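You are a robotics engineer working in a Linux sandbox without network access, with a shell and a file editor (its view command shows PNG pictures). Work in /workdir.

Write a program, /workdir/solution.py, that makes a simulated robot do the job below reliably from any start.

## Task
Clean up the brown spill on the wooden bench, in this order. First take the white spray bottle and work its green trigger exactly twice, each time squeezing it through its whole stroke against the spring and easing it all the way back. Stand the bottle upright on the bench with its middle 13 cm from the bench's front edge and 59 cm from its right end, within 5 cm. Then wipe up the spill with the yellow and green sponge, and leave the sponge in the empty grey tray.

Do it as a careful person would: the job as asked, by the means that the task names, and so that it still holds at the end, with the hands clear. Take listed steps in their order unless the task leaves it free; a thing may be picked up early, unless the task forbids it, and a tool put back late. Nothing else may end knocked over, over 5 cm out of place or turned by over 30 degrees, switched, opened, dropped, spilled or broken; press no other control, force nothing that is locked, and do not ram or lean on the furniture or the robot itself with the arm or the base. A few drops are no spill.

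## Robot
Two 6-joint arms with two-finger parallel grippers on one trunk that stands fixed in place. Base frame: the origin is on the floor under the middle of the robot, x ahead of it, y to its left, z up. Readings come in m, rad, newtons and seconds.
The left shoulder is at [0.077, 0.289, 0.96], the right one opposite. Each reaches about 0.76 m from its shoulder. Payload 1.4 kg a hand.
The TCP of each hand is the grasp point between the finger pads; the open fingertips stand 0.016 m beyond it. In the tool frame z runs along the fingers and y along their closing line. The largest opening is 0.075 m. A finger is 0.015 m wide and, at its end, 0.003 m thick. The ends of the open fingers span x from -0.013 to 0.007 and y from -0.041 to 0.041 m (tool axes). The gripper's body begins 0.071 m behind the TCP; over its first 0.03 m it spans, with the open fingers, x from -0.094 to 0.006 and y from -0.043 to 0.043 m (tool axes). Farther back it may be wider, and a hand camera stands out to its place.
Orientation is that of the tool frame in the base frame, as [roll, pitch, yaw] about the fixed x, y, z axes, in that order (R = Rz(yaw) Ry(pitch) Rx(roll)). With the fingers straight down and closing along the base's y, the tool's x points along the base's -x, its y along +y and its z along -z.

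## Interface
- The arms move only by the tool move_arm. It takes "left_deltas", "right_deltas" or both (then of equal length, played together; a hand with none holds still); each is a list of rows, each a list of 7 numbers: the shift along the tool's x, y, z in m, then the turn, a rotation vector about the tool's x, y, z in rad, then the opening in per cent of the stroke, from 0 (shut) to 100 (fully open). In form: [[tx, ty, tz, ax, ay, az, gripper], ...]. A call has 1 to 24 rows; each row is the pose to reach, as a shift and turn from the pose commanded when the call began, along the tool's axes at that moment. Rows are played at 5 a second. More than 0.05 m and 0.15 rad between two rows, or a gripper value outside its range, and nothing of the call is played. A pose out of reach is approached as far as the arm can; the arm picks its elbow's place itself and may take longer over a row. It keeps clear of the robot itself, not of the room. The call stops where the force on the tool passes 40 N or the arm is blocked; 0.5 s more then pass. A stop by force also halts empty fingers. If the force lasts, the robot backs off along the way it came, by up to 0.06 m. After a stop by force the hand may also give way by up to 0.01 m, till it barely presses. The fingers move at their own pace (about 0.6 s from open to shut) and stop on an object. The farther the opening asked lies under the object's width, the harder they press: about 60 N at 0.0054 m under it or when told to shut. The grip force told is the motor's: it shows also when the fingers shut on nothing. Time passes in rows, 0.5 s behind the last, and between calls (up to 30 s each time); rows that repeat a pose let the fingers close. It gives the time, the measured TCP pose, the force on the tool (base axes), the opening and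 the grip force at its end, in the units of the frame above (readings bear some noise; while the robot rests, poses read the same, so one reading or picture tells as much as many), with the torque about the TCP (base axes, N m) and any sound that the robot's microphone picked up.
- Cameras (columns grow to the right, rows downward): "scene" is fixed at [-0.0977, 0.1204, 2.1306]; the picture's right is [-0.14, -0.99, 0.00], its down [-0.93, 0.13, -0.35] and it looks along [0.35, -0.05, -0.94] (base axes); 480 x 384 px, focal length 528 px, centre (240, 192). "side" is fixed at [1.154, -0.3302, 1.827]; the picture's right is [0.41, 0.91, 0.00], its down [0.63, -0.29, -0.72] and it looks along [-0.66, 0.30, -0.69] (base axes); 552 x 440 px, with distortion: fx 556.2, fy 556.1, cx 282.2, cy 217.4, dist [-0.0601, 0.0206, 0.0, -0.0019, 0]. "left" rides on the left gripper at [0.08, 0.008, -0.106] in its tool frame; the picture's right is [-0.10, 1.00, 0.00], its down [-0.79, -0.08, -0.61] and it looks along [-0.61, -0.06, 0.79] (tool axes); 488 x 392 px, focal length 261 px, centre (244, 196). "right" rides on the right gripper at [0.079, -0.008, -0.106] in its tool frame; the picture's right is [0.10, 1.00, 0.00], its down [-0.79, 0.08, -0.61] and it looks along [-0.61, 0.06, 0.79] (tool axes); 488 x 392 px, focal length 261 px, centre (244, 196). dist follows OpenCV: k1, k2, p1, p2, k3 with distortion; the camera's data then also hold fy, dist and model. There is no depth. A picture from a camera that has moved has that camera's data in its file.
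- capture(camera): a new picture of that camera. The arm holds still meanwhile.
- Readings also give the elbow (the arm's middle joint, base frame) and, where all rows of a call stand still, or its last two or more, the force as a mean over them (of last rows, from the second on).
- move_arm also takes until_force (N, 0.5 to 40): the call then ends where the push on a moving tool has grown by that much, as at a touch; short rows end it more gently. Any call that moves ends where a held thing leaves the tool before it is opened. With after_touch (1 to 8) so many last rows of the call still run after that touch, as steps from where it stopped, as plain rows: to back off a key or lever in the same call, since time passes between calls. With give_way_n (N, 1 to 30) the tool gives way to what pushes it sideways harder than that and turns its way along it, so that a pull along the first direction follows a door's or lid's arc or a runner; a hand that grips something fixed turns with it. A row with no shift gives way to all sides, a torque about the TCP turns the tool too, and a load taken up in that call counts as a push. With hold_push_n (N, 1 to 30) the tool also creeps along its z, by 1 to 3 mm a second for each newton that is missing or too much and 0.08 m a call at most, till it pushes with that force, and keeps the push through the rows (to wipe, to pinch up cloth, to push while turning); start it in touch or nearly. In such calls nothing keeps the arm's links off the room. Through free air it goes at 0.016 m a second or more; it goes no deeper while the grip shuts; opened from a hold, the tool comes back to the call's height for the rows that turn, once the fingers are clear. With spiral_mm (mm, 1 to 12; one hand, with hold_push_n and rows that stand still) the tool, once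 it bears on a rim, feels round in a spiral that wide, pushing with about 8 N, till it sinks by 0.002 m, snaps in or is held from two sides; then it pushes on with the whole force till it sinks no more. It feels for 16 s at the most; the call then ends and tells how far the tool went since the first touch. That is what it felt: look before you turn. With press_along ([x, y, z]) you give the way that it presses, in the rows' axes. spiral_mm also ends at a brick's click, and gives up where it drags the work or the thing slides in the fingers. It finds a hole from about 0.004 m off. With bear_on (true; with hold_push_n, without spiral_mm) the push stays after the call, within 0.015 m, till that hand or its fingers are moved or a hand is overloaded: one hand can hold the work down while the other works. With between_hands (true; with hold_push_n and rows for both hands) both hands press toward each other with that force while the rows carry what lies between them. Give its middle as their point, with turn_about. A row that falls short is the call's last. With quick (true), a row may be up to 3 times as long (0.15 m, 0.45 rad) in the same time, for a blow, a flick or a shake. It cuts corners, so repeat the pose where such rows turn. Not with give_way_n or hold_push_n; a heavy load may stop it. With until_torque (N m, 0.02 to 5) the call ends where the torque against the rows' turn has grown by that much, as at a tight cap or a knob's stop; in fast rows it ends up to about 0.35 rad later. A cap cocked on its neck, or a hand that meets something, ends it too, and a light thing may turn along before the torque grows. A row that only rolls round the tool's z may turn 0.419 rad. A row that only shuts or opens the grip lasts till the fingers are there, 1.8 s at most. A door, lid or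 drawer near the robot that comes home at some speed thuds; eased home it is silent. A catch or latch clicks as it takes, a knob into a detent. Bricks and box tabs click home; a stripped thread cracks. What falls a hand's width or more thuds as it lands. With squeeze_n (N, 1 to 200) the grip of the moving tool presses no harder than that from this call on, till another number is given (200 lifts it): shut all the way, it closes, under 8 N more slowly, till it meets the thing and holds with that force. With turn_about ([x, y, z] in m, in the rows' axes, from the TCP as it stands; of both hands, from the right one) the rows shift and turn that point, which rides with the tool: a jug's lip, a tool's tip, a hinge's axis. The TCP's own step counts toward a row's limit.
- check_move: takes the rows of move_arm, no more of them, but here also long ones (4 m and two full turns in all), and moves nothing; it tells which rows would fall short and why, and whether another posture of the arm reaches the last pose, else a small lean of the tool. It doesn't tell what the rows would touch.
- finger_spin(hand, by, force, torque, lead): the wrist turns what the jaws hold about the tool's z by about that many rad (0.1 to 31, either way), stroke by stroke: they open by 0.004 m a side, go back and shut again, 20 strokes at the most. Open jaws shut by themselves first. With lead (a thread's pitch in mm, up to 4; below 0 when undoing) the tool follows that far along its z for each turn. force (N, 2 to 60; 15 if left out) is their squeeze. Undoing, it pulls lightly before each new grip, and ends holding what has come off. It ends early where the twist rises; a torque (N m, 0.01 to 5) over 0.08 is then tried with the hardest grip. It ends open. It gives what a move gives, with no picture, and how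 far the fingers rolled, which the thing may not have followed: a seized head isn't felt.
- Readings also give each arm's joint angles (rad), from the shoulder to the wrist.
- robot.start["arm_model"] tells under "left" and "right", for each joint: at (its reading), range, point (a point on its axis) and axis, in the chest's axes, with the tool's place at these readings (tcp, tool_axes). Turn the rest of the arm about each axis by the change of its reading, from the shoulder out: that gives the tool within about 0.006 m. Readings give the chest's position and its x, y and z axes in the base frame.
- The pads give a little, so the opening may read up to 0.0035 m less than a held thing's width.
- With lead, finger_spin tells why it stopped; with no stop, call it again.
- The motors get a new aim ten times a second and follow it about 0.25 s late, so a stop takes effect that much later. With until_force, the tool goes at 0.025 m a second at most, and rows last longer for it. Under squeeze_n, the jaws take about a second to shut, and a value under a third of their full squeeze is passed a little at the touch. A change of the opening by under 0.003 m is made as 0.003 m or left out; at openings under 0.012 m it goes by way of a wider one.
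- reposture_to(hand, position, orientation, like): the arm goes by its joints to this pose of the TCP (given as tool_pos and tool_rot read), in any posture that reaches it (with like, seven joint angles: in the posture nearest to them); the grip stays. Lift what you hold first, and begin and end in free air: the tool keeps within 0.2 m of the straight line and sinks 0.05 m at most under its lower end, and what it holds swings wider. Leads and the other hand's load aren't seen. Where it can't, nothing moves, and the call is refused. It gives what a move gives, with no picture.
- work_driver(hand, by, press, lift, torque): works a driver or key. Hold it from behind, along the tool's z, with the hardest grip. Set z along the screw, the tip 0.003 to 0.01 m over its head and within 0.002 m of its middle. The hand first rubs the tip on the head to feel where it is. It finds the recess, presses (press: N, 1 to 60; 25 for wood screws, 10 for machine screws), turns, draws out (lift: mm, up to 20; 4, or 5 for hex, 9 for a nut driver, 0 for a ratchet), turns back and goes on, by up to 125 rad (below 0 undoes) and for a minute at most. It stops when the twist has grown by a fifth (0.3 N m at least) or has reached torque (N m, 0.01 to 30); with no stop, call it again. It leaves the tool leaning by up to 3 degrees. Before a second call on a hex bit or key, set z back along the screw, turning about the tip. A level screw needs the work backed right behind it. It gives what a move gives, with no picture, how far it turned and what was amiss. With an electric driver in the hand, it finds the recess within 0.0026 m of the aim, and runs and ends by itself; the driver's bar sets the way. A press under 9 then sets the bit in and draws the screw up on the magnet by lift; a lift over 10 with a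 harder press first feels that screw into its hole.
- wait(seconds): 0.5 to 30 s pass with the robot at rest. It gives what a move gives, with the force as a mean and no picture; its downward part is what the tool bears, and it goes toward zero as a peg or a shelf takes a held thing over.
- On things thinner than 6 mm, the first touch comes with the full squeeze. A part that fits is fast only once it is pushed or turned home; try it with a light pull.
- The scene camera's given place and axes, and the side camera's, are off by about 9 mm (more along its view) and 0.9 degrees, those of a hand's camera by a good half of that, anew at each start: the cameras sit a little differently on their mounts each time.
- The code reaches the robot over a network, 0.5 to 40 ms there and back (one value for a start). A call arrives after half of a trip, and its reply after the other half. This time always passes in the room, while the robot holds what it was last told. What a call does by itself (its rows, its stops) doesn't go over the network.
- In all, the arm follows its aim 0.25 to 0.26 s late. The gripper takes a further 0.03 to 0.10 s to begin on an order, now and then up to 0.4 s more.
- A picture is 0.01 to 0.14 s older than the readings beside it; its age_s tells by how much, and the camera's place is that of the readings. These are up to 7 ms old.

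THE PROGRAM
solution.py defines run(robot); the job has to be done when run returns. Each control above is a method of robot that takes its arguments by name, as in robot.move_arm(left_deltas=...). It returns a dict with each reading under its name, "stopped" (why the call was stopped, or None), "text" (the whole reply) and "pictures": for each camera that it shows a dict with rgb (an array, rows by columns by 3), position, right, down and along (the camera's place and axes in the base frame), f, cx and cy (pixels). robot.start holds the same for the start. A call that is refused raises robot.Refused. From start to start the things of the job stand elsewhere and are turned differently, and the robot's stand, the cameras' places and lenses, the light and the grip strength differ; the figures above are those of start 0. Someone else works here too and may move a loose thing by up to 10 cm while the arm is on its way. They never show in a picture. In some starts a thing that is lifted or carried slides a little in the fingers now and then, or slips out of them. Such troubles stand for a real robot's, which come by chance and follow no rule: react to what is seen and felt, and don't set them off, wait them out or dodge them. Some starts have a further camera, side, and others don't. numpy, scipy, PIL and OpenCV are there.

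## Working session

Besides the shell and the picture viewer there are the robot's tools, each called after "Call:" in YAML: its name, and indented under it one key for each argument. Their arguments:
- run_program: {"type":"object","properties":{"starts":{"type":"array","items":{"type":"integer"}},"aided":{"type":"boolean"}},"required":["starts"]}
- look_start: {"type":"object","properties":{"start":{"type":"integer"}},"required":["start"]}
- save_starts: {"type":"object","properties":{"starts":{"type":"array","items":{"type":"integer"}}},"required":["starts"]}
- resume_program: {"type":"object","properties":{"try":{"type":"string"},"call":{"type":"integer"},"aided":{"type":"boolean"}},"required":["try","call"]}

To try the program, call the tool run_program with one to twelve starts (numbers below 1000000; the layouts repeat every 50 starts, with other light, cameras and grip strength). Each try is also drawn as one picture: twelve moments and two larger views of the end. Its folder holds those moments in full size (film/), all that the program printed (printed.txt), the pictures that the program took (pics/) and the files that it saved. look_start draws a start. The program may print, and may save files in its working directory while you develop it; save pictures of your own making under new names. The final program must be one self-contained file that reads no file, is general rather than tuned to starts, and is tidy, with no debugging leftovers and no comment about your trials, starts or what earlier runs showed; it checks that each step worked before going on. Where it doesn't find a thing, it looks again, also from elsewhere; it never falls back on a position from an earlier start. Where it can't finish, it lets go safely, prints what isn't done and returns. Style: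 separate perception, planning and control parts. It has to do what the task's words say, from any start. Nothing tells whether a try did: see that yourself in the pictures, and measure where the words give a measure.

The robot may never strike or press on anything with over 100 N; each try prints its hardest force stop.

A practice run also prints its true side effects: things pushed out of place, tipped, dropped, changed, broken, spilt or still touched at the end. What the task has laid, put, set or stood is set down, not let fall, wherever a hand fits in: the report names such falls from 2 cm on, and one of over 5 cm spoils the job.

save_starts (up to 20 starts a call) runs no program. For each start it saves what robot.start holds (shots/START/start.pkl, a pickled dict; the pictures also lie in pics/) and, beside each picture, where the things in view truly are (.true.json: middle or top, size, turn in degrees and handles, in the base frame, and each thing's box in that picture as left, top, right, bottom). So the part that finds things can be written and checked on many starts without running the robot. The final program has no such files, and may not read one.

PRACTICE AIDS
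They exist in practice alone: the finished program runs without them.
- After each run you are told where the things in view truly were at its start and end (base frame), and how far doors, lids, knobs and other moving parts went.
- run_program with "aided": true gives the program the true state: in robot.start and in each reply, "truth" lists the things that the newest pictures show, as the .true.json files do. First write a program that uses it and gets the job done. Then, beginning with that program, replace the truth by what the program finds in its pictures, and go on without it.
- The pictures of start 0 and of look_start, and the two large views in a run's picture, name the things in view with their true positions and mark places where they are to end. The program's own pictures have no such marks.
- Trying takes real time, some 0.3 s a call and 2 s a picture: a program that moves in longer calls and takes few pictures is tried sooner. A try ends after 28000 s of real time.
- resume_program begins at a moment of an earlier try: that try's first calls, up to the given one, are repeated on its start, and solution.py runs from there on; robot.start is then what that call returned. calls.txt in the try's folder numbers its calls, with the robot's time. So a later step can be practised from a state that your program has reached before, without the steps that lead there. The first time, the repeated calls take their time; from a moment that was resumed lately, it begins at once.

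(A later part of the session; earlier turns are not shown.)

```bash
cd /workdir && cat src/a_head.py src/b_see.py
```

```text
"""Clean up a spill on a bench: spray twice, stand the bottle aside, wipe, put the sponge in the tray.

The right hand holds the bottle by its head while the left hand pinches the trigger against the
collar. The left hand then wipes. Things are located by fitting their shapes to the pictures of
the hand cameras, always once more from close by before they are touched.

Parts: geometry, perception, planning, control, the job.
"""

import collections
import contextlib
import itertools
from dataclasses import dataclass
from functools import cached_property

import cv2
import numpy as np
from scipy.spatial.transform import Rotation

BENCH_Z = 0.72
GOAL_FROM_FRONT = 0.13
GOAL_FROM_RIGHT = 0.59
STROKES = 2
MAX_OPENING = 0.075
EMPTY = 0.004       # fingers that shut further than this hold nothing
UP = np.array([0.0, 0.0, 1.0])
rad = np.radians


class Trouble(Exception):
    """A step cannot be finished."""


class Setback(Trouble):
    """A step went wrong in a way that a new attempt can mend."""


# ======================================================================================
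# Geometry
# ======================================================================================


def norm(vector):
    return float(np.linalg.norm(vector))


def wrap(angle, period=2 * np.pi):
    return (angle + period / 2) % period - period / 2


def along(heading):
    """The level unit vector with this heading."""
    return np.array([np.cos(heading), np.sin(heading), 0.0])


def heading_of(vector):
    return float(np.arctan2(vector[1], vector[0]))


def on_bench(point, height=0.0):
    return np.array([point[0], point[1], BENCH_Z + height])


def turn(rotation_vector):
    return cv2.Rodrigues(np.asarray(rotation_vector, float))[0]


def turn_vector(matrix):
    return Rotation.from_matrix(matrix).as_rotvec()


@dataclass(frozen=True, eq=False)
class Pose:
    """A place and an orientation; the columns of R are the frame's axes."""

    p: np.ndarray
    R: np.ndarray

    @staticmethod
    def upright(point, heading):
        """A thing that stands at this point with its x axis along the heading."""
        return Pose(np.asarray(point, float), turn(heading * UP))

    @staticmethod
    def tool(point, heading, dip):
        """A hand whose fingers point along the heading, dip below level and close level."""
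        z = along(heading) * np.cos(dip) - UP * np.sin(dip)
        y = along(heading + np.pi / 2)
        return Pose(np.asarray(point, float), np.column_stack([np.cross(y, z), y, z]))

    def __matmul__(self, other):
        return Pose(self.p + self.R @ other.p, self.R @ other.R)

    def inverse(self):
        return Pose(-self.R.T @ self.p, self.R.T)

    def apply(self, points):
        return np.asarray(points) @ self.R.T + self.p

    def shifted(self, shift):
        return Pose(self.p + shift, self.R)

    def backed(self, distance):
        """Drawn back along its own z axis."""
        return self.shifted(-distance * self.R[:, 2])

    def towards(self, other, share):
        swing = turn(share * turn_vector(other.R @ self.R.T))
        return Pose(self.p + share * (other.p - self.p), swing @ self.R)

    def gap(self, other):
        """Distance and angle to another pose."""
        return norm(other.p - self.p), norm(turn_vector(other.R @ self.R.T))

    @property
    def heading(self):
        return heading_of(self.R[:, 0])

    @property
    def lean(self):
        return float(np.arccos(np.clip(self.R[2, 2], -1, 1)))


ORIGIN = Pose(np.zeros(3), np.eye(3))


# ======================================================================================
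# Perception
# ======================================================================================

# ---- Pictures ----


def ramp(values, low, high):
    return np.clip((values - low) / (high - low), 0, 1).astype(np.float32)


def blur(image, sigma):
    return cv2.GaussianBlur(image, (0, 0), sigma)


def close_gaps(mask):
    return cv2.morphologyEx(mask, cv2.MORPH_CLOSE, np.ones((5, 5), np.uint8))


def blobs(mask, least_area):
    """The connected patches of a mask as arrays of (column, row), the largest first."""
    _, labels, stats, _ = cv2.connectedComponentsWithStats(mask.astype(np.uint8))
    areas = stats[:, cv2.CC_STAT_AREA]
    keep = [i for i in np.argsort(-areas) if i > 0 and areas[i] >= least_area]
    return [np.argwhere(labels == i)[:, ::-1] for i in keep]


def fill_hull(image, pixels, value):
    corners = np.round(np.clip(pixels, -20000, 20000) * 16).astype(np.int32)
    cv2.fillConvexPoly(image, cv2.convexHull(corners), value, cv2.LINE_8, 4)


def camera_pose(picture):
    axes = np.column_stack([picture["right"], picture["down"], picture["along"]])
    return Pose(np.array(picture["position"], float), Rotation.from_matrix(axes).as_matrix())


class View:
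    """A picture with the pose of its camera, whose axes are right, down and along."""

    def __init__(self, picture, pose, gains=1.0):
        self.rgb = np.asarray(picture["rgb"], np.float32) * np.float32(gains)
        self.pose = pose
        self.focal = float(picture["f"])
        self.centre = np.array([picture["cx"], picture["cy"]]) - 0.5
        self.clear = np.ones(self.rgb.shape[:2], np.float32)

    def project(self, points):
        local = (np.asarray(points) - self.pose.p) @ self.pose.R
        return local[..., :2] / np.maximum(local[..., 2:], 0.01) * self.focal + self.centre

    def ray(self, pixel):
        return self.pose.R @ np.append((pixel - self.centre) / self.focal, 1.0)

    def at_height(self, pixel, z):
        """Where this pixel's ray meets a level plane, or None."""
        ray = self.ray(pixel)
        reach = (z - self.pose.p[2]) / ray[2]
        return self.pose.p + reach * ray if 0.03 < reach < 1.0 else None

    def pixels_per_metre(self, point):
        return self.focal / max((point - self.pose.p) @ self.pose.R[:, 2], 0.03)

    def hide(self, corners):
        """Disregard what lies behind a convex body."""
        fill_hull(self.clear, self.project(corners), 0.0)

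    @cached_property
    def chroma(self):
        """log(red / green) and log(green / blue): colour without brightness."""
        red, green, blue = cv2.split(np.log(blur(self.rgb, 0.7) + 8))
        return red - green, green - blue

    @cached_property
    def warmth(self):
        return self.chroma[0] + self.chroma[1]

    @cached_property
    def brightness(self):
        """Relative to the bench's wood."""
        level = blur(self.rgb[..., 1], 0.7)
        wood = level[(self.warmth > 0.22) & (self.warmth < 0.5) & (level > 70)]
        return level / (np.median(wood) if len(wood) > 500 else 170.0)

    @cached_property
    def green(self):
        """The share of each pixel that is green: at a rim, relative to the green beside it."""
        red, green, blue = cv2.split(blur(self.rgb, 0.5))
        sure = (green - np.maximum(red, blue)) / (green + 20) > 0.14
        excess = green - (red + blue) / 2
        beside = cv2.dilate(excess * sure, np.ones((5, 5), np.uint8))
        rim = ramp(excess / np.maximum(beside, 1), 0.2, 0.8) * (beside > 0)
        return np.maximum(rim, cv2.erode(np.uint8(sure), np.ones((3, 3), np.uint8)))

    @cached_property
    def yellow(self):
        redder, less_blue = self.chroma
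        return ramp(less_blue - redder, 0.30, 0.50) * ramp(redder, -0.2, -0.1)

    @cached_property
    def foam(self):
        """Either of the sponge's colours; its green pales where it is seen at a slant."""
        red, green, blue = cv2.split(blur(self.rgb, 1.5))
        pale_green = ramp((green - np.maximum(red, blue)) / (green + 20), 0.05, 0.09)
        return close_gaps(np.maximum.reduce([self.green, pale_green, self.yellow]))

    @cached_property
    def white(self):
        return ramp(np.abs(self.chroma).sum(0), 0.26, 0.18) * ramp(self.brightness, 0.3, 0.45)

    @cached_property
    def grey(self):
        return ramp(np.abs(self.chroma).sum(0), 0.24, 0.15) * ramp(self.brightness, 1.2, 1.0)


class TopView:
    """A level patch seen from straight above: rows run along its x, columns along its y."""

    def __init__(self, view, centre, half_size, cell=0.002, heading=0.0):
        self.cell = cell
        x, y = np.meshgrid(*(np.arange(-half, half, cell) for half in half_size), indexing="ij")
        self.points = Pose.upright(centre, heading).apply(np.dstack([x, y, 0 * x]))
        self.pixels = view.project(self.points).astype(np.float32)
        self.seen = self.sample(view.clear) > 0.99

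    def sample(self, image):
        return cv2.remap(image, self.pixels, None, cv2.INTER_LINEAR)

    def places(self, cells):
        return self.points[cells[:, 1], cells[:, 0]]

    def mean_beside(self, values, rows, columns):
        """For each cell, the mean in a box at these offsets from it; NaN if mostly unseen."""
        reach = np.abs([rows, columns]).max()
        box = np.zeros((2 * reach + 1,) * 2, np.float32)
        box[reach + rows[0]:reach + rows[1], reach + columns[0]:reach + columns[1]] = 1
        total, count = (cv2.filter2D(np.float32(image), -1, box, borderType=cv2.BORDER_CONSTANT)
                        for image in (values * self.seen, self.seen))
        return np.where(count > 0.45 * box.sum(), total / np.maximum(count, 1), np.nan)


# ---- Shapes: convex parts that are coloured, or plain and only hide what is behind them ----


@dataclass
class Part:
    corners: np.ndarray
    coloured: bool

    def far_to_near(self, eye):
        return [self]


@dataclass
class Split:
    """Two groups of parts with a plane between them, which settles which hides the other."""

    normal: tuple
    offset: float
    behind: object
    ahead: object

    def far_to_near(self, eye):
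        order = (self.behind, self.ahead)
        far, near = order if eye @ self.normal > self.offset else order[::-1]
        return far.far_to_near(eye) + near.far_to_near(eye)


@dataclass
class Shape:
    parts: object
    centre: tuple
    radius: float


def slab(profile, width, coloured):
    """A profile in x and z, drawn out along y."""
    corners = [(x, y, z) for x, z in profile for y in (-width / 2, width / 2)]
    return Part(np.array(corners), coloured)


def rounded(length, width, radius, z):
    """The outline of a level rectangle with round corners."""
    angles = np.repeat(np.arange(4) * np.pi / 2, 5) + np.tile(np.linspace(0, np.pi / 2, 5), 4)
    quarters = np.repeat([(1, 1), (-1, 1), (-1, -1), (1, -1)], 5, axis=0)
    outline = quarters * (length / 2 - radius, width / 2 - radius)
    outline += radius * np.column_stack([np.cos(angles), np.sin(angles)])
    return np.column_stack([outline, np.full(len(outline), z)])


def block(length, width, radius, bottom, top, coloured):
    return Part(np.vstack([rounded(length, width, radius, z) for z in (bottom, top)]), coloured)


def cylinder(radius, bottom, top, coloured):
    return block(2 * radius, 2 * radius, radius, bottom, top, coloured)


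def bottle_shape():
    """The bottle from its shoulder up, green parts coloured. Origin: its foot; x: the nozzle."""
    x_axis, z_axis = (1, 0, 0), (0, 0, 1)
    shoulder = np.vstack([rounded(0.07, 0.04, 0.02, 0.14), rounded(0.03, 0.03, 0.015, 0.18)])
    neck = Split(z_axis, 0.18, Part(shoulder, False), cylinder(0.0155, 0.18, 0.2056, False))
    cap = Split(z_axis, 0.2235, cylinder(0.0163, 0.2056, 0.2235, True),
                cylinder(0.010, 0.2235, 0.237, True))
    trigger = Split(
        z_axis, 0.22,
        slab([(0.0408, 0.22), (0.0478, 0.22), (0.044, 0.1997), (0.0398, 0.1997)], 0.012, True),
        slab([(0.040, 0.246), (0.0334, 0.244), (0.0408, 0.22), (0.0478, 0.22)], 0.012, True))
    under_head = Split(x_axis, 0.03, Split(z_axis, 0.2056, neck, cap), trigger)
    head = slab([(-0.018, 0.235), (0.005, 0.236), (0.046, 0.2476), (0.046, 0.27), (-0.018, 0.27)],
                0.025, False)
    tail = slab([(-0.018, 0.235), (-0.018, 0.27), (-0.026, 0.268), (-0.033, 0.26),
                 (-0.044, 0.228), (-0.039, 0.224)], 0.025, False)
    nozzle = slab([(0.046, 0.251), (0.059, 0.251), (0.059, 0.266), (0.046, 0.266)], 0.015, True)
    middle = Split((-0.28, 0, 1), 0.2346, under_head, head)
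    parts = Split(x_axis, 0.046, Split(x_axis, -0.018, tail, middle), nozzle)
    return Shape(parts, (0.012, 0, 0.228), 0.075)


BOTTLE = bottle_shape()
BOTTLE_MIDDLE = np.array([0.005, 0.0, 0.135])
COLLAR = np.array([0.0, 0.0, 0.216])
SPONGE_SIZE = np.array([0.09, 0.06, 0.032])
SPONGE = Shape(block(0.09, 0.06, 0.008, 0.0, 0.032, True), (0, 0, 0.016), 0.085)
TRAY_SIZE = np.array([0.15, 0.11, 0.045])
TRAY = Shape(Part(np.vstack([rounded(0.136, 0.096, 0.008, 0.0), rounded(0.15, 0.11, 0.008, 0.042),
                             rounded(0.15, 0.11, 0.008, 0.045)]), True), (0, 0, 0.022), 0.135)


# ---- Fitting a shape to a colour mask ----


class Fitter:
    """Compares a shape with a mask, in a square cut-out around a place."""

    FINE = 3

    def __init__(self, view, mask, shape, place, size=110):
        self.view, self.shape = view, shape
        span = 2 * shape.radius * view.pixels_per_metre(place)
        self.size = int(min(size, span))
        self.zoom = self.size / span
        self.corner = view.project(place) - span / 2
        self.metres_per_cell = 2 * shape.radius / self.size
        self.mask = self.cut(mask)
        self.clear = (self.cut(view.clear) > 0.99).astype(np.float32)

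    def cut(self, image):
        shift = -self.corner * self.zoom
        matrix = np.array([[self.zoom, 0, shift[0]], [0, self.zoom, shift[1]]])
        return cv2.warpAffine(blur(image, 0.35 / self.zoom), matrix, (self.size, self.size))

    def draw(self, pose, coloured=True):
        canvas = np.zeros((self.size * self.FINE,) * 2, np.uint8)
        for part in self.shape.parts.far_to_near(pose.inverse().apply(self.view.pose.p)):
            cells = (self.view.project(pose.apply(part.corners)) - self.corner) * self.zoom
            fill_hull(canvas, (cells + 0.5) * self.FINE - 0.5, 255 * (part.coloured == coloured))
        small = cv2.resize(canvas, (self.size, self.size), interpolation=cv2.INTER_AREA)
        return small * self.clear / 255

    def refine(self, guess, spread, blurs):
        """The best pose near the guess; spread is its uncertainty (3 shifts, 3 turns)."""
        pivot = guess.apply(self.shape.centre)

        def moved(change):
            swing = turn(change[3:])
            return Pose(pivot + change[:3] + swing @ (guess.p - pivot), swing @ guess.R)

        steps = self.metres_per_cell * np.repeat([0.7, 1.5 / self.shape.radius], 3)
        prior = 1 / np.square(spread)
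        change = np.zeros(6)
        for sigma in blurs:
            def drawn(offset):
                return blur(self.draw(moved(change + offset)), sigma).ravel()

            error = blur(self.mask * self.clear, sigma).ravel() - drawn(0)
            slopes = np.array([(drawn(e) - drawn(-e)) / (2 * e.sum()) for e in np.diag(steps)])
            weighted = slopes * 0.2 * sigma / (1 + (error / 0.3) ** 2)
            change += np.linalg.solve(weighted @ slopes.T + np.diag(prior),
                                      weighted @ error - prior * change)
        return moved(change)

    def judge(self, pose):
        drawn = self.draw(pose)
        rim = cv2.dilate(drawn, np.ones((7, 7), np.uint8)) * self.clear
        shared = np.minimum(drawn, self.mask).sum()
        overlap = shared / max(np.maximum(drawn, self.mask * rim).sum(), 1.0)
        return Sighting(pose, overlap, (2 * shared - drawn.sum()) * self.metres_per_cell ** 2)


@dataclass
class Sighting:
    pose: Pose
    overlap: float      # of shape and mask, 0 to 1
    evidence: float     # area that agrees less area that does not, in square metres


COARSE_TO_FINE = (6, 6, 4, 4, 3, 2, 2, 1.5, 1, 1)
ROUGH = (0.03, 0.03, 0.015, rad(4), rad(4), rad(25))
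NEAR = (0.012, 0.012, 0.008, rad(4), rad(4), rad(8))
FLAT = (0.012, 0.012, 0.004, rad(1), rad(1), rad(8))


def is_standing_bottle(fitter, pose):
    """Whether a fit of the green parts is upright and has white where the bottle is white."""
    plain = fitter.draw(pose, coloured=False)
    return pose.lean < rad(15) and (plain * fitter.cut(fitter.view.white)).sum() > 0.6 * plain.sum()


def track_bottle(view, guess, spread=NEAR):
    """The bottle near where it is expected, or None."""
    fitter = Fitter(view, view.green, BOTTLE, guess.apply(BOTTLE.centre), size=140)
    found = fitter.judge(fitter.refine(guess, spread, (10, 8) + COARSE_TO_FINE + (1,)))
    good = found.overlap > 0.6 and found.evidence > 0.6e-4
    return found if good and is_standing_bottle(fitter, found.pose) else None


def catch_bottle(view, guess):
    """The bottle within some centimetres of where it is expected, or None."""
    collar, guesses = guess.apply(COLLAR), [guess]
    for blob in blobs(view.green * view.clear > 0.5, 30)[:4]:
        ray = view.ray(blob.mean(0))
        shift = view.pose.p + ray / norm(ray) * norm(collar - view.pose.p) - collar
        if norm(shift) < 0.06:
            guesses.append(guess.shifted(shift))
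    sightings = filter(None, (track_bottle(view, pose, ROUGH) for pose in guesses))
    return max(sightings, key=lambda found: found.overlap, default=None)


def find_bottle(view):
    """The standing bottle anywhere in the picture, or None."""
    sightings = []
    for blob in blobs(view.green * view.clear > 0.5, 15)[:10]:
        collar = view.at_height(blob.mean(0), BENCH_Z + COLLAR[2])
        if collar is None or len(blob) > (0.06 * view.pixels_per_metre(collar)) ** 2:
            continue
        fitter = Fitter(view, view.green, BOTTLE, collar, size=64)
        target = blur(fitter.mask * fitter.clear, 2)
        guesses = [Pose.upright(on_bench(collar), rad(h)) for h in range(0, 360, 15)]
        guesses.sort(key=lambda pose: np.square(target - blur(fitter.draw(pose), 2)).sum())
        for guess in guesses[:5]:
            found = fitter.judge(fitter.refine(guess, ROUGH, (4, 3, 2, 2, 1.5, 1, 1)))
            if found.overlap > 0.5 and is_standing_bottle(fitter, found.pose):
                sightings.append(found)
    if not sightings:
        return None
    best = track_bottle(view, max(sightings, key=lambda found: found.evidence).pose)
    return best if best and best.evidence > 3.5e-4 else None


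def fit_flat_thing(view, mask, shape, places, least_overlap):
    """The best fit of a thing that lies on the bench at one of these places, or None."""
    sightings = []
    for place in places:
        fitter = Fitter(view, mask, shape, on_bench(place, shape.centre[2]), size=70)
        for heading in (-60, 0, 60):
            guess = Pose.upright(on_bench(place), rad(heading))
            sightings.append(fitter.judge(fitter.refine(guess, ROUGH, (5, 5, 4, 3, 2, 2, 1))))
    if not sightings:
        return None
    rough = max(sightings, key=lambda found: found.overlap).pose
    guesses = [Pose.upright(on_bench(rough.p), rough.heading + swing) for swing in rad([0, 90])]
    fitter = Fitter(view, mask, shape, guesses[0].apply(shape.centre))
    found = max((fitter.judge(fitter.refine(guess, ROUGH, COARSE_TO_FINE)) for guess in guesses),
                key=lambda found: found.overlap)
    whole = view.project(found.pose.apply(shape.parts.corners)).round().astype(int)
    inside = np.all((whole >= 0) & (whole < view.clear.shape[::-1]), axis=1)
    plausible = abs(found.pose.p[2] - BENCH_Z) < 0.035 and found.pose.lean < rad(12)
    return found if found.overlap > least_overlap and plausible and inside.mean() > 0.7 else None


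def find_sponge(view, front_x):
    places = []
    for blob in blobs(view.foam * view.clear > 0.5, 150)[:6]:
        place = view.at_height(blob.mean(0), BENCH_Z + SPONGE_SIZE[2] / 2)
        if place is not None and -0.03 < place[0] - front_x < 0.36:
            if 0.002 < len(blob) / view.pixels_per_metre(place) ** 2 < 0.013:
                places.append(place)
    return fit_flat_thing(view, view.foam, SPONGE, places, 0.8)


def find_tray(view, front_x):
    top = TopView(view, (front_x + 0.16, 0.1, BENCH_Z + 0.025), (0.2, 0.7), cell=0.005)
    grey = top.sample(view.grey) * top.seen * (top.points[..., 0] > front_x)
    contrast = blur(grey, 6) - blur(grey, 18)
    peaks = (contrast == cv2.dilate(contrast, np.ones((15, 15), np.uint8))) & (contrast > 0.25)
    places = top.points[peaks][np.argsort(-contrast[peaks])][:4]
    return fit_flat_thing(view, close_gaps(view.grey), TRAY, places, 0.75)


def track_flat_thing(view, mask, shape, guess):
    """A thing near where it is expected to lie, or None."""
    fitter = Fitter(view, mask, shape, guess.apply(shape.centre))
    found = fitter.judge(fitter.refine(guess, FLAT, COARSE_TO_FINE))
    distance, angle = found.pose.gap(guess)
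    return found if found.overlap > 0.85 and distance < 0.03 and angle < rad(12) else None


def track_sponge(view, guess):
    return track_flat_thing(view, view.foam, SPONGE, guess)


def track_tray(view, guess):
    """The sponge may hide part of the tray."""
    view.clear *= cv2.dilate(view.foam, np.ones((9, 9), np.uint8)) < 0.5
    return track_flat_thing(view, close_gaps(view.grey), TRAY, guess)


def find_stain(view, centre, half_size):
    """The points of a patch of the bench that are browner than its wood, and the share seen."""
    top = TopView(view, on_bench(centre), half_size)
    warmth, redder = top.sample(view.warmth), top.sample(view.chroma[0])
    colourful = cv2.dilate(view.foam, np.ones((7, 7), np.uint8))
    bare = top.seen & (top.sample(colourful) < 0.5) & (top.sample(view.brightness) > 0.55)
    wood = bare & (warmth > 0.18)
    if wood.sum() < 200:
        return [], 0.0
    brown = (bare & (warmth > np.percentile(warmth[wood], 35) + 0.17)
             & (redder > np.percentile(redder[wood], 35) + 0.06))
    return [top.places(blob) for blob in blobs(brown, 5)], float(top.seen.mean())


def find_corner(view, centre, half_size):
    """The front right corner of the bench within a patch, or None."""
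    best, corner = 1.0, None
    for skew in rad(np.arange(-9, 10, 3)):
        top = TopView(view, on_bench(centre), half_size, heading=skew)
        level = top.sample(view.brightness)
        warm = top.seen & (top.sample(view.warmth) > 0.12)
        if warm.sum() < 500:
            return None
        wood = ramp(level / np.percentile(level[warm], 85), 0.55, 0.8) * warm
        front = top.mean_beside(wood, (0, 5), (0, 25)) - top.mean_beside(wood, (-5, 0), (0, 25))
        end = top.mean_beside(wood, (0, 25), (0, 5)) - top.mean_beside(wood, (0, 25), (-5, 0))
        inside = top.mean_beside(wood, (0, 35), (0, 35))
        score = np.where((np.minimum(front, end) > 0.55) & (inside > 0.75), front + end, 0)
        if score.max() > best:
            best, corner = score.max(), top.points.reshape(-1, 3)[score.argmax()]
    return corner


# ---- The hand cameras, calibrated against their own fingers and the room's edges ----

FINGERTIP = np.array([0.0057, 0.0393, 0.016])
FINGER = np.array([(0.008, -0.002, 0.018), (0.008, 0.005, 0.018), (-0.004, -0.002, 0.018),
                   (0.007, 0.024, -0.04), (0.007, 0.028, -0.06), (0.007, -0.002, -0.06),
                   (-0.05, -0.002, -0.04), (-0.08, -0.002, -0.06)])
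PALM = np.array([(x, y, z) for x in (0.008, -0.09) for y in (-0.07, 0.07) for z in (-0.057, -0.1)])


def finger_corners(opening):
    """The corners of both fingers in the tool frame."""
    finger = FINGER + (0, opening / 2, 0)
    return finger, finger * (1, -1, 1)


def find_fingertip(level, expected):
    """The end of a dark finger that comes from below, to a fraction of a pixel, or None."""
    left, top = np.round(expected - (28, 28)).astype(int)
    window = cv2.resize(level[top:top + 64, left:left + 56], None, fx=4, fy=4)
    dark, light = np.percentile(window, 4), np.percentile(window, 60)
    fingers = blobs(window < (dark + light) / 2, 1000)
    if not fingers or light < 1.5 * dark:
        return None
    columns, rows = fingers[0].T
    end = rows.min()
    width = np.count_nonzero(rows == end + 40) / 4
    if end < 4 or rows.max() < window.shape[0] - 1 or not 10.5 < width < 17.5:
        return None
    return np.array([left + (columns[rows < end + 16].mean() + 0.5) / 4, top + end / 4]) - 0.5


def find_straight_edges(view):
    """For each straight edge, the normal of its plane through the camera, and its length."""
    grey = np.uint8(255 * np.sqrt(np.clip(view.rgb.mean(2) / 255, 0, 1)))
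    lines = cv2.createLineSegmentDetector().detect(grey)[0]
    clear = cv2.erode(view.clear, np.ones((9, 9), np.uint8))
    for first, last in [] if lines is None else lines.reshape(-1, 2, 2):
        column, row = ((first + last) / 2).astype(int)
        if norm(last - first) > 15 and clear[row, column]:
            normal = np.cross(view.ray(first), view.ray(last))
            yield normal / norm(normal), min(norm(last - first), 120)


def misalignment(view):
    """The small turn that squares a view with the room, and its weight (3 x 3), or None.

    The plane of an edge that runs along an axis of the room has its normal square to that axis.
    """
    edges = list(find_straight_edges(view))
    if len(edges) < 10:
        return None
    normals, lengths = (np.array(column) for column in zip(*edges))
    trials = Rotation.from_rotvec(rad(list(itertools.product(np.arange(-9, 10, 1.5), repeat=3))))
    misfit = np.abs(trials.as_matrix() @ normals.T).min(1)
    votes = np.exp(-np.square(misfit / rad(1.2))) @ lengths
    swing = trials[np.argmax(votes * np.exp(-np.square(trials.magnitude() / rad(20))))].as_matrix()
    for scale in rad([1.5, 1.2, 1.0, 0.8, 0.6, 0.6]):
        turned = normals @ swing.T
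        axes = np.eye(3)[np.abs(turned).argmin(1)]
        errors, slopes = (turned * axes).sum(1), np.cross(turned, axes)
        weighted = slopes.T * lengths / (1 + np.square(errors / scale)) ** 2
        support = weighted @ slopes
        swing = turn(-np.linalg.solve(support + np.eye(3), weighted @ errors)) @ swing
    if np.linalg.eigvalsh(support)[0] < 40:
        return None
    return turn_vector(swing), np.linalg.inv(np.eye(3) + 50 * np.linalg.inv(support))


class HandCamera:
    """Learns its true place on the hand and its colour cast."""

    LESSONS = 5

    def __init__(self, picture, tool):
        self.given_mount = self.mount = tool.inverse() @ camera_pose(picture)
        self.brightest = np.zeros(picture["rgb"].shape[:2], np.float32)
        self.greys = []
        self.gains = np.ones(3)

    def calibrate(self, picture):
        """Learn from a picture with open, empty fingers."""
        if len(self.greys) < self.LESSONS:
            view = View(picture, self.given_mount)
            palm = view.rgb[-65:-10, 150:330].mean((0, 1))
            self.greys.append(palm / palm.mean())
            self.gains = 1 / np.mean(self.greys, axis=0)
            self.find_mount(view)

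    def find_mount(self, view):
        """Place the camera by the fingertips; over several pictures only the fingers stay dark."""
        self.brightest = np.maximum(self.brightest, view.rgb.max(2))
        tips = np.array([FINGERTIP, FINGERTIP * (1, -1, 1)])
        pixels = [find_fingertip(self.brightest, pixel) for pixel in view.project(tips)]
        if any(pixel is None for pixel in pixels):
            return
        rays = [view.ray(pixel) / norm(view.ray(pixel)) for pixel in pixels]
        across = [np.eye(3) - np.outer(ray, ray) for ray in rays]
        place = np.linalg.solve(sum(across), sum(a @ tip for a, tip in zip(across, tips)))
        if norm(place - self.given_mount.p) < 0.015:
            self.mount = Pose(place, self.given_mount.R)

    def view(self, picture, tool, opening):
        view = View(picture, tool @ self.mount, self.gains)
        for corners in (*finger_corners(opening), PALM):
            view.hide(tool.apply(corners))
        return view
```

```bash
cd /workdir && cat src/c_plan.py
```

```text
# ======================================================================================
# Planning
# ======================================================================================

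JOINT_STIFFNESS = np.array([80.0, 80.0, 80.0, 10.0, 10.0, 10.0])    # N m per rad
OFFSET_SPREAD = rad([2.0, 2.0, 3.0, 4.0, 3.0, 3.0])
POSITION_SPREAD = 0.002
WRIST_LENGTH = 0.185
BODY_FRONT = 0.12
CAMERA_PLACE = np.array([0.08, 0.0, -0.106])


class Kinematics:
    """One arm's chain of six joints."""

    def __init__(self, model, chest):
        self.joints = [i for i, axis in enumerate(model["axis"]) if norm(axis) > 0.5]
        self.at = np.array(model["at"])[self.joints]
        self.limits = np.array(model["range"])[self.joints].T
        self.points = chest.apply(np.array(model["point"])[self.joints])
        axes = np.array(model["axis"])[self.joints] @ chest.R.T
        self.axes = axes / np.linalg.norm(axes, axis=1, keepdims=True)
        tool_axes = Rotation.from_matrix(np.array(model["tool_axes"]).T).as_matrix()
        self.tool = chest @ Pose(np.array(model["tcp"]), tool_axes)
        self.offsets, self.evidence = np.zeros(6), []
        self.ready = np.array([0.0, 0.4, 1.5, 0.5, np.pi / 2, 0.0])

    def forward(self, angles):
        """The tool's true pose and the Jacobian (shift rows, then turn rows)."""
        return self.as_read(angles + self.offsets)

    def as_read(self, angles):
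        """The same, as the robot reckons it from its motors."""
        chain, points, axes = ORIGIN, [], []
        for point, axis, change in zip(self.points, self.axes, angles - self.at):
            points.append(chain.apply(point))
            axes.append(chain.R @ axis)
            swing = turn(axis * change)
            chain = chain @ Pose(point - swing @ point, swing)
        tool = chain @ self.tool
        return tool, np.hstack([np.cross(axes, tool.p - np.array(points)), axes]).T

    def learn(self, angles, error, weight):
        """Fit the joints' offsets to all turns that have been seen between reading and truth."""
        self.evidence.append((self.as_read(angles)[1][3:], error, weight))
        shifts = self.as_read(self.at)[1][:3] / POSITION_SPREAD
        prior = rad(0.7) ** 2 * (shifts.T @ shifts + np.diag(OFFSET_SPREAD ** -2))
        offsets = self.offsets
        for scale in rad([6, 4, 2, 1.5, 1.5, 1.5]):
            normal, pull = prior, np.zeros(6)
            for axes, error, weight in self.evidence:
                weighted = axes.T @ weight / (1 + (norm(error - axes @ offsets) / scale) ** 2) ** 2
                normal, pull = normal + weighted @ axes, pull + weighted @ error
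            offsets = np.linalg.solve(normal, pull)
        self.offsets = offsets

    def solve(self, pose, start=None):
        """Joint angles that reach the pose, or None."""
        angles = self.ready if start is None else start
        weights = np.repeat([1.0, 0.2], 3)
        for _ in range(30):
            tool, jacobian = self.forward(angles)
            error = weights * np.append(pose.p - tool.p, turn_vector(pose.R @ tool.R.T))
            if norm(error) < 1e-4:
                return angles
            jacobian = weights[:, None] * jacobian
            step = jacobian.T @ np.linalg.solve(jacobian @ jacobian.T + 5e-5 * np.eye(6), error)
            angles = np.clip(angles + step * min(1, 0.6 / np.abs(step).max()), *self.limits)
        return None

    def path(self, start, goal, shares):
        """Joint angles along the straight line, or evenly between both ends if that is barred."""
        path, first = [start], self.forward(start)[0]
        for share in shares:
            path.append(self.solve(first.towards(goal, share), path[-1]))
            if path[-1] is None:
                last = self.solve(goal)
                if last is None:
                    raise Setback(f"the hand cannot reach {np.round(goal.p, 2)}")
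                return [start + part * (last - start) for part in shares]
        return path[1:]

    def heading_to(self, point):
        return heading_of(point - self.points[0])

    def braced(self, angles, load):
        """The angles to command so that the soft joints come to these under a downward load."""
        return angles + load * self.forward(angles)[1][2] / JOINT_STIFFNESS

    def sag(self, pose, load):
        """How far the tool gives way under a downward load."""
        angles = self.solve(pose)
        return 0.0 if angles is None else self.forward(self.braced(angles, load))[0].gap(pose)[0]

    def room(self, pose, load=0.0):
        """How far the joints stay from their limits at this pose (rad); below 0: out of reach."""
        angles = self.solve(pose)
        if angles is None or pose.backed(WRIST_LENGTH).p[0] < BODY_FRONT:
            return -1.0
        both = np.array([angles, self.braced(angles, load)])
        stretched = np.array([0, 0, 0.25, 0, 0.2, 0])
        return float(np.minimum(both - self.limits[0] - stretched, self.limits[1] - both).min())


def lookout(target, heading, dip, distance, elevation=rad(15)):
    """The hand's pose that has the target before its camera, this far off the fingers' line."""
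    offset = CAMERA_PLACE + distance * np.array([-np.sin(elevation), 0, np.cos(elevation)])
    return Pose.tool(target, heading, dip) @ Pose(-offset, np.eye(3))


def within_reach(arm, poses):
    return (pose for pose in poses if arm.room(pose) > 0.05)


def corner_lookouts(arm, corner):
    """Close views of a corner; steep ones along the bench's end depend least on the height."""
    choices = itertools.product(rad([-30, -45, -60]), rad(np.arange(40, 75, 5)))
    choices = sorted(choices, key=lambda choice: -np.sin(choice[0]) / np.tan(choice[1] - rad(12)))
    target = corner + (0.01, 0.015, 0)
    return within_reach(arm, (lookout(target, *choice, 0.23, rad(12)) for choice in choices))


def bottle_lookouts(arm, site):
    """Views from high up, over the part of the bench that the right hand can reach."""
    for distance, shift in itertools.product((0.33, 0.42), (-0.13, -0.28, 0.02)):
        target = on_bench((site.front + 0.12, site.spill[1] + shift), COLLAR[2])
        yield from within_reach(arm, (lookout(target, rad(heading), rad(55), distance)
                                      for heading in (20, 55, -15)))


def spill_lookouts(arm, places):
    """Views of places on the bench from higher than the bottle's top."""
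    choices = itertools.product(rad([0, 25, -25]), places)
    return within_reach(arm, (lookout(place, arm.heading_to(place) + swing, rad(65), 0.42)
                              for swing, place in choices))


def bottle_close_ups(arm, bottle):
    """Close views from above the bottle's top, those that show it from its side first."""
    def awkwardness(choice):
        heading, dip = choice
        hidden = max(0.65 - abs(np.sin(heading - bottle.heading)), 0)
        return 10 * hidden + abs(heading - rad(20)) + 3 * (rad(45) - dip)

    choices = itertools.product(rad(np.arange(-40, 81, 15)), rad([45, 35]))
    target = on_bench(bottle.p, 0.24)
    return within_reach(arm, (lookout(target, *choice, 0.22)
                              for choice in sorted(choices, key=awkwardness)))


@dataclass
class Site:
    """The places that stay put."""

    front: float
    right_end: float
    stain: np.ndarray

    @property
    def spill(self):
        return self.stain.mean(0)

    @property
    def goal(self):
        return on_bench((self.front + GOAL_FROM_FRONT, self.right_end + GOAL_FROM_RIGHT))

    def spraying(self, holder):
        """The bottle aimed at the spill, crosswise before the arms so that both reach it."""
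        heading = holder.heading_to(self.spill - (0.05, 0.17, 0)) + rad(58)
        return Pose.upright(self.spill - 0.18 * along(heading), heading)


def nearest_in_reach(arm, poses):
    """The first of these poses that leaves the arm room, or else the one that leaves it most."""
    return next(within_reach(arm, poses), None) or max(poses, key=arm.room)


def standing_off(arm, tool, *distances):
    """The hand drawn back level by the first distance in reach, and tilted if that helps."""
    back = -along(heading_of(tool.R[:, 2]))
    choices = itertools.product(distances, rad([0, 8, -8, 16, -16, 24, -24]))
    return nearest_in_reach(arm, [Pose(tool.p + distance * back, tool.R @ turn((0, tilt, 0)))
                                  for distance, tilt in choices])


def raised(arm, tool, height):
    """The hand at this height over the bench, and turned as far as the reach demands."""
    inward = np.sign(wrap(arm.heading_to(tool.p) - heading_of(tool.R[:, 2]))) * UP
    choices = itertools.product(rad([0, 15, 30]), rad([0, 10, -10, -20, -30]))
    return nearest_in_reach(arm, [Pose(on_bench(tool.p, height),
                                       turn(swing * inward) @ tool.R @ turn((0, tilt, 0)))
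                                  for swing, tilt in choices])


def aside(arm, tool):
    """The hand moved to the left and up, on its way between the trigger and its own side."""
    return standing_off(arm, tool.shifted((0, 0.1, 0.05)), 0.0, -0.02, -0.04)


def pause_in_carry(arm, tool):
    """Pose and load for a halt over this pose, at which the bottle stands on the bench.

    An arm that rests far below its command counts as blocked, so where it would sag too much the
    bench bears part of the weight.
    """
    sag = arm.sag(tool, BOTTLE_WEIGHT)
    if sag < MOST_SAG:
        return tool.shifted(0.015 * UP), BOTTLE_WEIGHT
    return tool, BOTTLE_WEIGHT * MOST_SAG / sag


@dataclass(frozen=True, eq=False)
class Grip:
    """A way to take hold of the bottle."""

    tool: Pose          # in the bottle's frame
    opening: float      # on the way in
    width: float        # once shut
    risk: float = 0.0   # of lifting the bottle so

    def on(self, bottle):
        return Pose(bottle.apply(self.tool.p), turn(bottle.heading * UP) @ self.tool.R)

    def strain(self, arm, bottle):
        """Small where the arm has room to close in and lift, endless where it has none."""
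        tool = self.on(bottle)
        if abs(heading_of(tool.R[:, 2])) > rad(110):
            return np.inf
        room = min(arm.room(tool), arm.room(tool.shifted(CARRY_HEIGHT * UP), BOTTLE_WEIGHT))
        if room < 0.04:
            return np.inf
        ready = standing_off(arm, tool, STANDOFF)
        way_in = min(arm.room(ready), arm.room(raised(arm, ready, OVER_BOTTLE)))
        return 0.04 / room if way_in > 0.05 else np.inf


def head_grip(heading, dip, ahead):
    return Grip(Pose.tool((ahead, 0, 0.252), rad(heading), rad(dip)), MAX_OPENING, 0.024, 1.0)


def neck_grip(heading):
    """From the side, narrow enough to pass between neck and trigger.

    Fingers that lose the bottle's weight spring up, and from here they would knock its head.
    """
    return Grip(Pose.tool((0, 0, 0.189), rad(heading), rad(10)), 0.053, 0.031, 6.0)


BOTTLE_WEIGHT = 7.5
MOST_SAG = 0.05
CARRY_HEIGHT = 0.035
OVER_BOTTLE = 0.33
STANDOFF = 0.075
SPRAY_GRIP = head_grip(0, 40, 0.0)
GRIPS = (SPRAY_GRIP, head_grip(0, 25, 0.0), head_grip(180, 40, 0.01), head_grip(180, 25, 0.01),
         neck_grip(90), neck_grip(-90))
PINCH = Grip(Pose.tool((0.016, 0.006, 0.199), rad(-90), rad(-5)), MAX_OPENING, 0.052)


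HEADINGS = rad(np.arange(0, 360, 10))


def stands_at(middle):
    """The bottle with its middle at this place, at each of the headings."""
    return [Pose.upright(middle - BOTTLE_MIDDLE[0] * along(heading), heading)
            for heading in HEADINGS]


def with_margin(strains):
    """The strains over all headings, allowing for the bottle to end up turned a little."""
    near = np.mean([np.roll(strains, shift, -1) for shift in (-1, 0, 1)], axis=0)
    return near + sum(0.3 * np.isinf(np.roll(strains, shift, -1)) for shift in (-2, 2))


class TurnPlanner:
    """Finds the fewest and safest regrips that lead to the grip for spraying.

    The bottle is turned where it stands, or else carried to a spot where the arm has more room.
    """

    REGRIP_COST = 2.0

    def __init__(self, arm, spot):
        self.arm, self.spot = arm, spot

    def best_stands(self, middle, carrying=np.inf):
        """For each grip: the cost of going on from its best stand at this place, and that stand."""
        stands = stands_at(middle)
        strain = np.array([[grip.strain(self.arm, stand) for stand in stands] for grip in GRIPS])
        retaking = with_margin(strain)
        onward = retaking[GRIPS.index(SPRAY_GRIP)]
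        for _ in range(2):
            held = np.minimum((strain + onward).min(1), carrying)
            onward = np.minimum(onward, (retaking + self.REGRIP_COST + held[:, None]).min(0))
        return {grip: (costs.min(), stands[costs.argmin()])
                for grip, costs in zip(GRIPS, strain + onward)}

    @cached_property
    def carried(self):
        return {grip: (cost + grip.risk, stand)
                for grip, (cost, stand) in self.best_stands(self.spot).items()}

    def next_step(self, bottle, grips):
        """Which of these grips to take now, and where to stand the bottle (None: spray)."""
        if SPRAY_GRIP in grips and np.isfinite(SPRAY_GRIP.strain(self.arm, bottle)):
            return SPRAY_GRIP, None
        turned = self.best_stands(on_bench(bottle.apply(BOTTLE_MIDDLE)),
                                  [self.carried[grip][0] for grip in GRIPS])
        best = {grip: min(turned[grip], self.carried[grip], key=lambda way: way[0])
                for grip in grips}
        grip = cheapest(grips, lambda grip: grip.strain(self.arm, bottle) + best[grip][0])
        return grip, best[grip][1]


def cheapest(grips, cost):
    costs = [cost(grip) for grip in grips]
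    if not np.isfinite(costs).any():
        raise Trouble("the bottle is out of reach")
    return grips[np.argmin(costs)]


def safest_grip(arm, bottle, grips):
    return cheapest(grips, lambda grip: grip.strain(arm, bottle) + grip.risk)


def easiest_stand(arm, grip, middle):
    """The bottle with its middle at this place, turned as suits the arm."""
    stands = stands_at(middle)
    return stands[with_margin([grip.strain(arm, stand) for stand in stands]).argmin()]


SPONGE_DIP = rad(60)
SPONGE_GRIP = np.array([-0.008, 0.0, 0.025])
SPONGE_SQUEEZE = 10.0
WIPING_PUSH = 5.0
TRAY_FLOOR = 0.004


def sponge_tool(arm, sponge, load=0.0):
    """The hand's pose on the sponge, as steep as the reach allows; None if out of reach."""
    for dip in SPONGE_DIP - rad(np.arange(0, 16, 3)):
        tool = Pose.tool(sponge.apply(SPONGE_GRIP), sponge.heading, dip)
        if min(arm.room(tool, load), arm.room(tool.shifted(0.06 * UP))) > 0.03:
            return tool
    return None


def bench_lookouts(arm, site, y):
    """Views of the bench from high up, round about this y."""
    for swing, shift in itertools.product(rad([0, -25, 25]), (0, -0.15, 0.15)):
        target = on_bench((site.front + 0.13, y + shift))
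        pose = lookout(target, arm.heading_to(target) + swing, rad(62), 0.40)
        yield from within_reach(arm, [pose])


def close_ups(arm, target):
    """Views of a place on the bench, the steepest first."""
    choices = itertools.product(rad([66, 58, 50, 42]), arm.heading_to(target) + rad([0, -25, 25]))
    return within_reach(arm, (lookout(target, heading, dip, 0.27) for dip, heading in choices))


def sponge_to_hand(arm, sponge):
    """The sponge's pose with its x axis pointing away from the arm."""
    ahead = arm.heading_to(sponge.p)
    return Pose.upright(sponge.p, ahead + wrap(sponge.heading - ahead, np.pi))


def wiping_path(arm, stain):
    """Poses of the sponge that sweep sideways over the stain, to and fro."""
    middle = stain.mean(0)
    frame = Pose.upright(middle, arm.heading_to(middle))
    ahead, across, _ = np.abs(frame.inverse().apply(stain)).max(0)
    ahead, across = np.clip(ahead - 0.02, 0.015, 0.025), np.clip(across + 0.03, 0.055, 0.07)
    lanes = ahead * np.array([-1, -1, -1, 0, 0, 1, 1, 1, 0, -1, 0])
    return [Pose(frame.apply((x, (-1) ** i * across, 0)), frame.R) for i, x in enumerate(lanes)]


def beside_spill(arm, site):
    """A pose of the sponge that leaves the view of the spill free."""
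    place = site.spill + (-0.03, 0.125, 0)
    return Pose.upright(place, arm.heading_to(place))


def place_in_tray(arm, tray):
    """The sponge's pose in the tray that leaves it and the fingers most room."""
    outline = np.vstack([rounded(0.09, 0.06, 0.008, 0), rounded(0.04, 0.09, 0.004, 0)])

    def clearance(heading):
        turned = Pose.upright(ORIGIN.p, heading - tray.heading).apply(outline)
        return (TRAY_SIZE / 2 - np.abs(turned).max(0))[:2].min()

    headings = arm.heading_to(tray.p) + rad(np.arange(-75, 76, 3))
    for heading in sorted(headings, key=clearance, reverse=True):
        sponge = Pose.upright(tray.p + TRAY_FLOOR * UP, heading)
        if sponge_tool(arm, sponge):
            return sponge
    raise Trouble("the tray is out of reach")


def lies_in_tray(sponge, tray):
    corners = (tray.inverse() @ sponge).apply(rounded(0.09, 0.06, 0.008, 0))
    return bool(np.all(np.abs(corners) < (TRAY_SIZE[0] / 2 + 0.005, TRAY_SIZE[1] / 2 + 0.005, 0.03)))
```

```bash
cd /workdir && cat src/d_ctl.py devwrap.py
```

```text
# ======================================================================================
# Control
# ======================================================================================


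class Link:
    """The robot, with its hands and its newest readings."""

    def __init__(self, robot):
        self.robot = robot
        self.readings = robot.start
        self.hands = Hand(self, "left"), Hand(self, "right")

    def call(self, name, **arguments):
        try:
            reply = getattr(self.robot, name)(**arguments)
        except self.robot.Refused as refusal:
            raise Trouble(f"the robot refused {name}: {refusal}") from refusal
        if "left_tool_pos" in reply:
            self.readings = reply
        return reply

    def heard(self, sound):
        """Whether the microphone picked this up during the last move."""
        return sound in str(self.readings.get("heard"))


class Hand:
    """One arm with its gripper and camera. It keeps track of the pose it has commanded."""

    ROWS_PER_CALL = 24

    def __init__(self, link, name):
        start = link.readings
        self.link, self.name = link, name
        chest = Pose(np.array(start["chest position"]), np.array(start["chest axes"]).T)
        self.arm = Kinematics(start["arm_model"][name], chest)
        self.camera = HandCamera(start["pictures"][name], self.pose_as_read)
        self.command, self.aimed_angles, self.load = self.pose_as_read, self.angles, 0.0
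        self.opening = MAX_OPENING
        self.calibrate(start["pictures"][name])

    def reading(self, what):
        return self.link.readings[f"{self.name}_{what}"]

    @property
    def width(self):
        return self.reading("gripper_width")

    @property
    def angles(self):
        return np.array(self.reading("joint angles"))[self.arm.joints]

    @property
    def pose_as_read(self):
        axes = Rotation.from_euler("xyz", self.reading("tool_rot")).as_matrix()
        return Pose(np.array(self.reading("tool_pos")), axes)

    @property
    def pose(self):
        """The reading, corrected for the joints' offsets."""
        true, read = self.arm.forward(self.angles)[0], self.arm.as_read(self.angles)[0]
        return true @ read.inverse() @ self.pose_as_read

    @property
    def aim(self):
        return self.arm.forward(self.aimed_angles)[0]

    def calibrate(self, picture):
        self.camera.calibrate(picture)
        seen = misalignment(self.camera.view(picture, self.pose_as_read, self.width))
        if seen:
            self.arm.learn(self.angles, *seen)

    def look(self, calibrate=False):
        picture = self.link.call("capture", camera=self.name)["pictures"][self.name]
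        if calibrate:
            self.calibrate(picture)
        return self.camera.view(picture, self.pose, self.width)

    def move(self, goal, speed=0.2, load=None, opening=None):
        """Go to a pose, braced for a downward load; the opening changes halfway."""
        distance, angle = self.aim.gap(goal)
        load = self.load if load is None else load
        effort = distance + 0.3 * angle + 0.005 * abs(load - self.load)
        self.travel([(goal, load, int(np.ceil(7 * effort / speed)) + 1)], opening)

    def travel(self, legs, opening=None):
        """Go through legs (goal, load, number of rows), easing in and out of each."""
        path, loads = [self.aimed_angles], [self.load]
        for goal, load, count in legs:
            shares = np.linspace(0, 1, count + 1)[1:]
            shares = 0.2 * shares + 0.4 * (1 - np.cos(np.pi * shares))
            path += self.arm.path(path[-1], goal, shares)
            loads += list(loads[-1] + shares * (load - loads[-1]))
        steps, previous = [], self.command
        for row, (angles, load) in enumerate(zip(path[1:], loads[1:]), 1):
            width = self.opening if opening is None or 2 * row < len(path) else opening
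            command = self.arm.as_read(self.arm.braced(angles, load))[0]
            distance, angle = previous.gap(command)
            count = int(max(distance / 0.045, angle / 0.135)) + 1
            steps += [(previous.towards(command, (i + 1) / count), width) for i in range(count)]
            previous = command
        self.aimed_angles, self.load = path[-1], loads[-1]
        for first in range(0, len(steps), self.ROWS_PER_CALL):
            self.play(steps[first:first + self.ROWS_PER_CALL])

    def play(self, steps, **options):
        """Send one call of commanded poses, each with its opening."""
        rows = []
        for command, opening in steps:
            local = self.command.inverse() @ command
            per_cent = np.clip(100 * opening / MAX_OPENING, 0, 100)
            rows.append([float(value) for value in (*local.p, *turn_vector(local.R), per_cent)])
        before = [hand.pose_as_read for hand in self.link.hands]
        reply = self.link.call("move_arm", **{f"{self.name}_deltas": rows}, **options)
        self.command, self.opening = steps[-1]
        if reply["stopped"]:
            # A stop makes the measured pose the commanded one, for the resting hand too.
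            for hand, pose in zip(self.link.hands, before):
                hand.command = pose
            self.load = 0.0
            self.fall_back(reply["stopped"].split(";")[0])
        if "out of reach" in reply["text"]:
            self.fall_back(f"the {self.name} hand fell short")

    def fall_back(self, why):
        """Take the present pose for the one aimed at, and report the setback."""
        self.aimed_angles = self.angles
        bracing = self.arm.as_read(self.arm.braced(self.angles, self.load))[0]
        self.command = bracing if self.load else self.pose_as_read
        raise Setback(why)

    def settle(self, goal, tolerance):
        """Make up for the joints' friction, in free air."""
        for _ in range(3):
            pose, aim = self.pose, self.aim
            if norm(goal.p - pose.p) < tolerance:
                return
            if norm(goal.p - pose.p) > 0.035:
                raise Setback(f"the {self.name} hand is held up")
            self.move(Pose(aim.p + goal.p - pose.p, goal.R @ pose.R.T @ aim.R))

    def reach(self, goal, tolerance=0.0015, **options):
        self.move(goal, **options)
        self.settle(goal, tolerance)

    def set_opening(self, opening, step=MAX_OPENING, **options):
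        """Work the fingers alone, by at most this step a row."""
        count = int(np.ceil(abs(opening - self.opening) / step - 1e-6))
        openings = [*np.linspace(self.opening, opening, count + 1)[1:], opening, opening]
        self.play([(self.command, value) for value in openings], **options)

    def rise_to(self, height, **options):
        """Go straight up, unless the hand is that high over the bench already."""
        if self.aim.p[2] < BENCH_Z + height - 0.002:
            self.move(raised(self.arm, self.aim, height), **options)

    def search(self, lookouts, detect, what):
        """Look from one pose after another until the detector finds something."""
        for pose in lookouts:
            self.move(pose)
            found = detect(self.look(calibrate=True))
            if found is not None:
                return found
        raise Trouble(f"{what} was not found")




import pickle as _pickle, traceback as _tb
class _Rec:
    def __init__(s,robot): s._r=robot; s.start=robot.start; s.Refused=robot.Refused; s.log=[('start',{},dict(robot.start))]; s.notes=[]
    def __getattr__(s,n):
        def f(**k):
            rep=getattr(s._r,n)(**k); s.log.append((n,k,dict(rep)))
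            if rep.get('stopped'): print('   #STOP',len(s.log)-1)
            for line in rep.get('text','').split('\n'):
                if not line.startswith(('stops so','stopped','heard: click','t:','left_','right_','chest','taken','left joints','right joints')): print('   #',len(s.log)-1,line[:200])
            return rep
        return f
def _truth(name):
    for n,k,r in _REC.log[::-1]:
        for t in r.get('truth') or []:
            if t['name']==name: return t
def _plain(x):
    if isinstance(x,Pose): return ('Pose',x.p,x.R)
    if isinstance(x,Sighting): return ('Sighting',x.pose.p,x.pose.R,x.overlap,x.evidence)
    if isinstance(x,View): return ('View',x.pose.p,x.pose.R,x.rgb.clip(0,255).astype(np.uint8),x.clear>0.5,x.focal,x.centre)
    if isinstance(x,(list,tuple)): return [_plain(y) for y in x]
    return x if isinstance(x,(int,float,str,np.ndarray,type(None))) else str(type(x))
_depth=[0]
def _spy(name):
    f=globals()[name]
    def g(*a):
        _depth[0]+=1
        try: out=f(*a)
        finally: _depth[0]-=1
        if _depth[0]==0: _REC.notes.append((len(_REC.log)-1,name,_plain(a),_plain(out)))
        return out
    globals()[name]=g
for _n in ('catch_bottle','track_bottle','find_bottle','find_sponge','find_tray','find_stain','find_corner','track_tray','track_sponge'): _spy(_n)
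_run=run
def run(robot):
    global _REC
    np.set_printoptions(suppress=True,precision=4,linewidth=200)
    _REC=_Rec(robot)
    try: _run(_REC)
    except Exception: _tb.print_exc(file=__import__('sys').stdout)
    finally:
        for n,k,r in _REC.log[1:]:
            if 'pictures' in r: r['pictures']={c:{a:b for a,b in p.items() if a!='rgb'} for c,p in (r['pictures'] or {}).items()}
        _pickle.dump(_REC.log,open('log.pkl','wb')); _pickle.dump(_REC.notes,open('notes.pkl','wb'))
```

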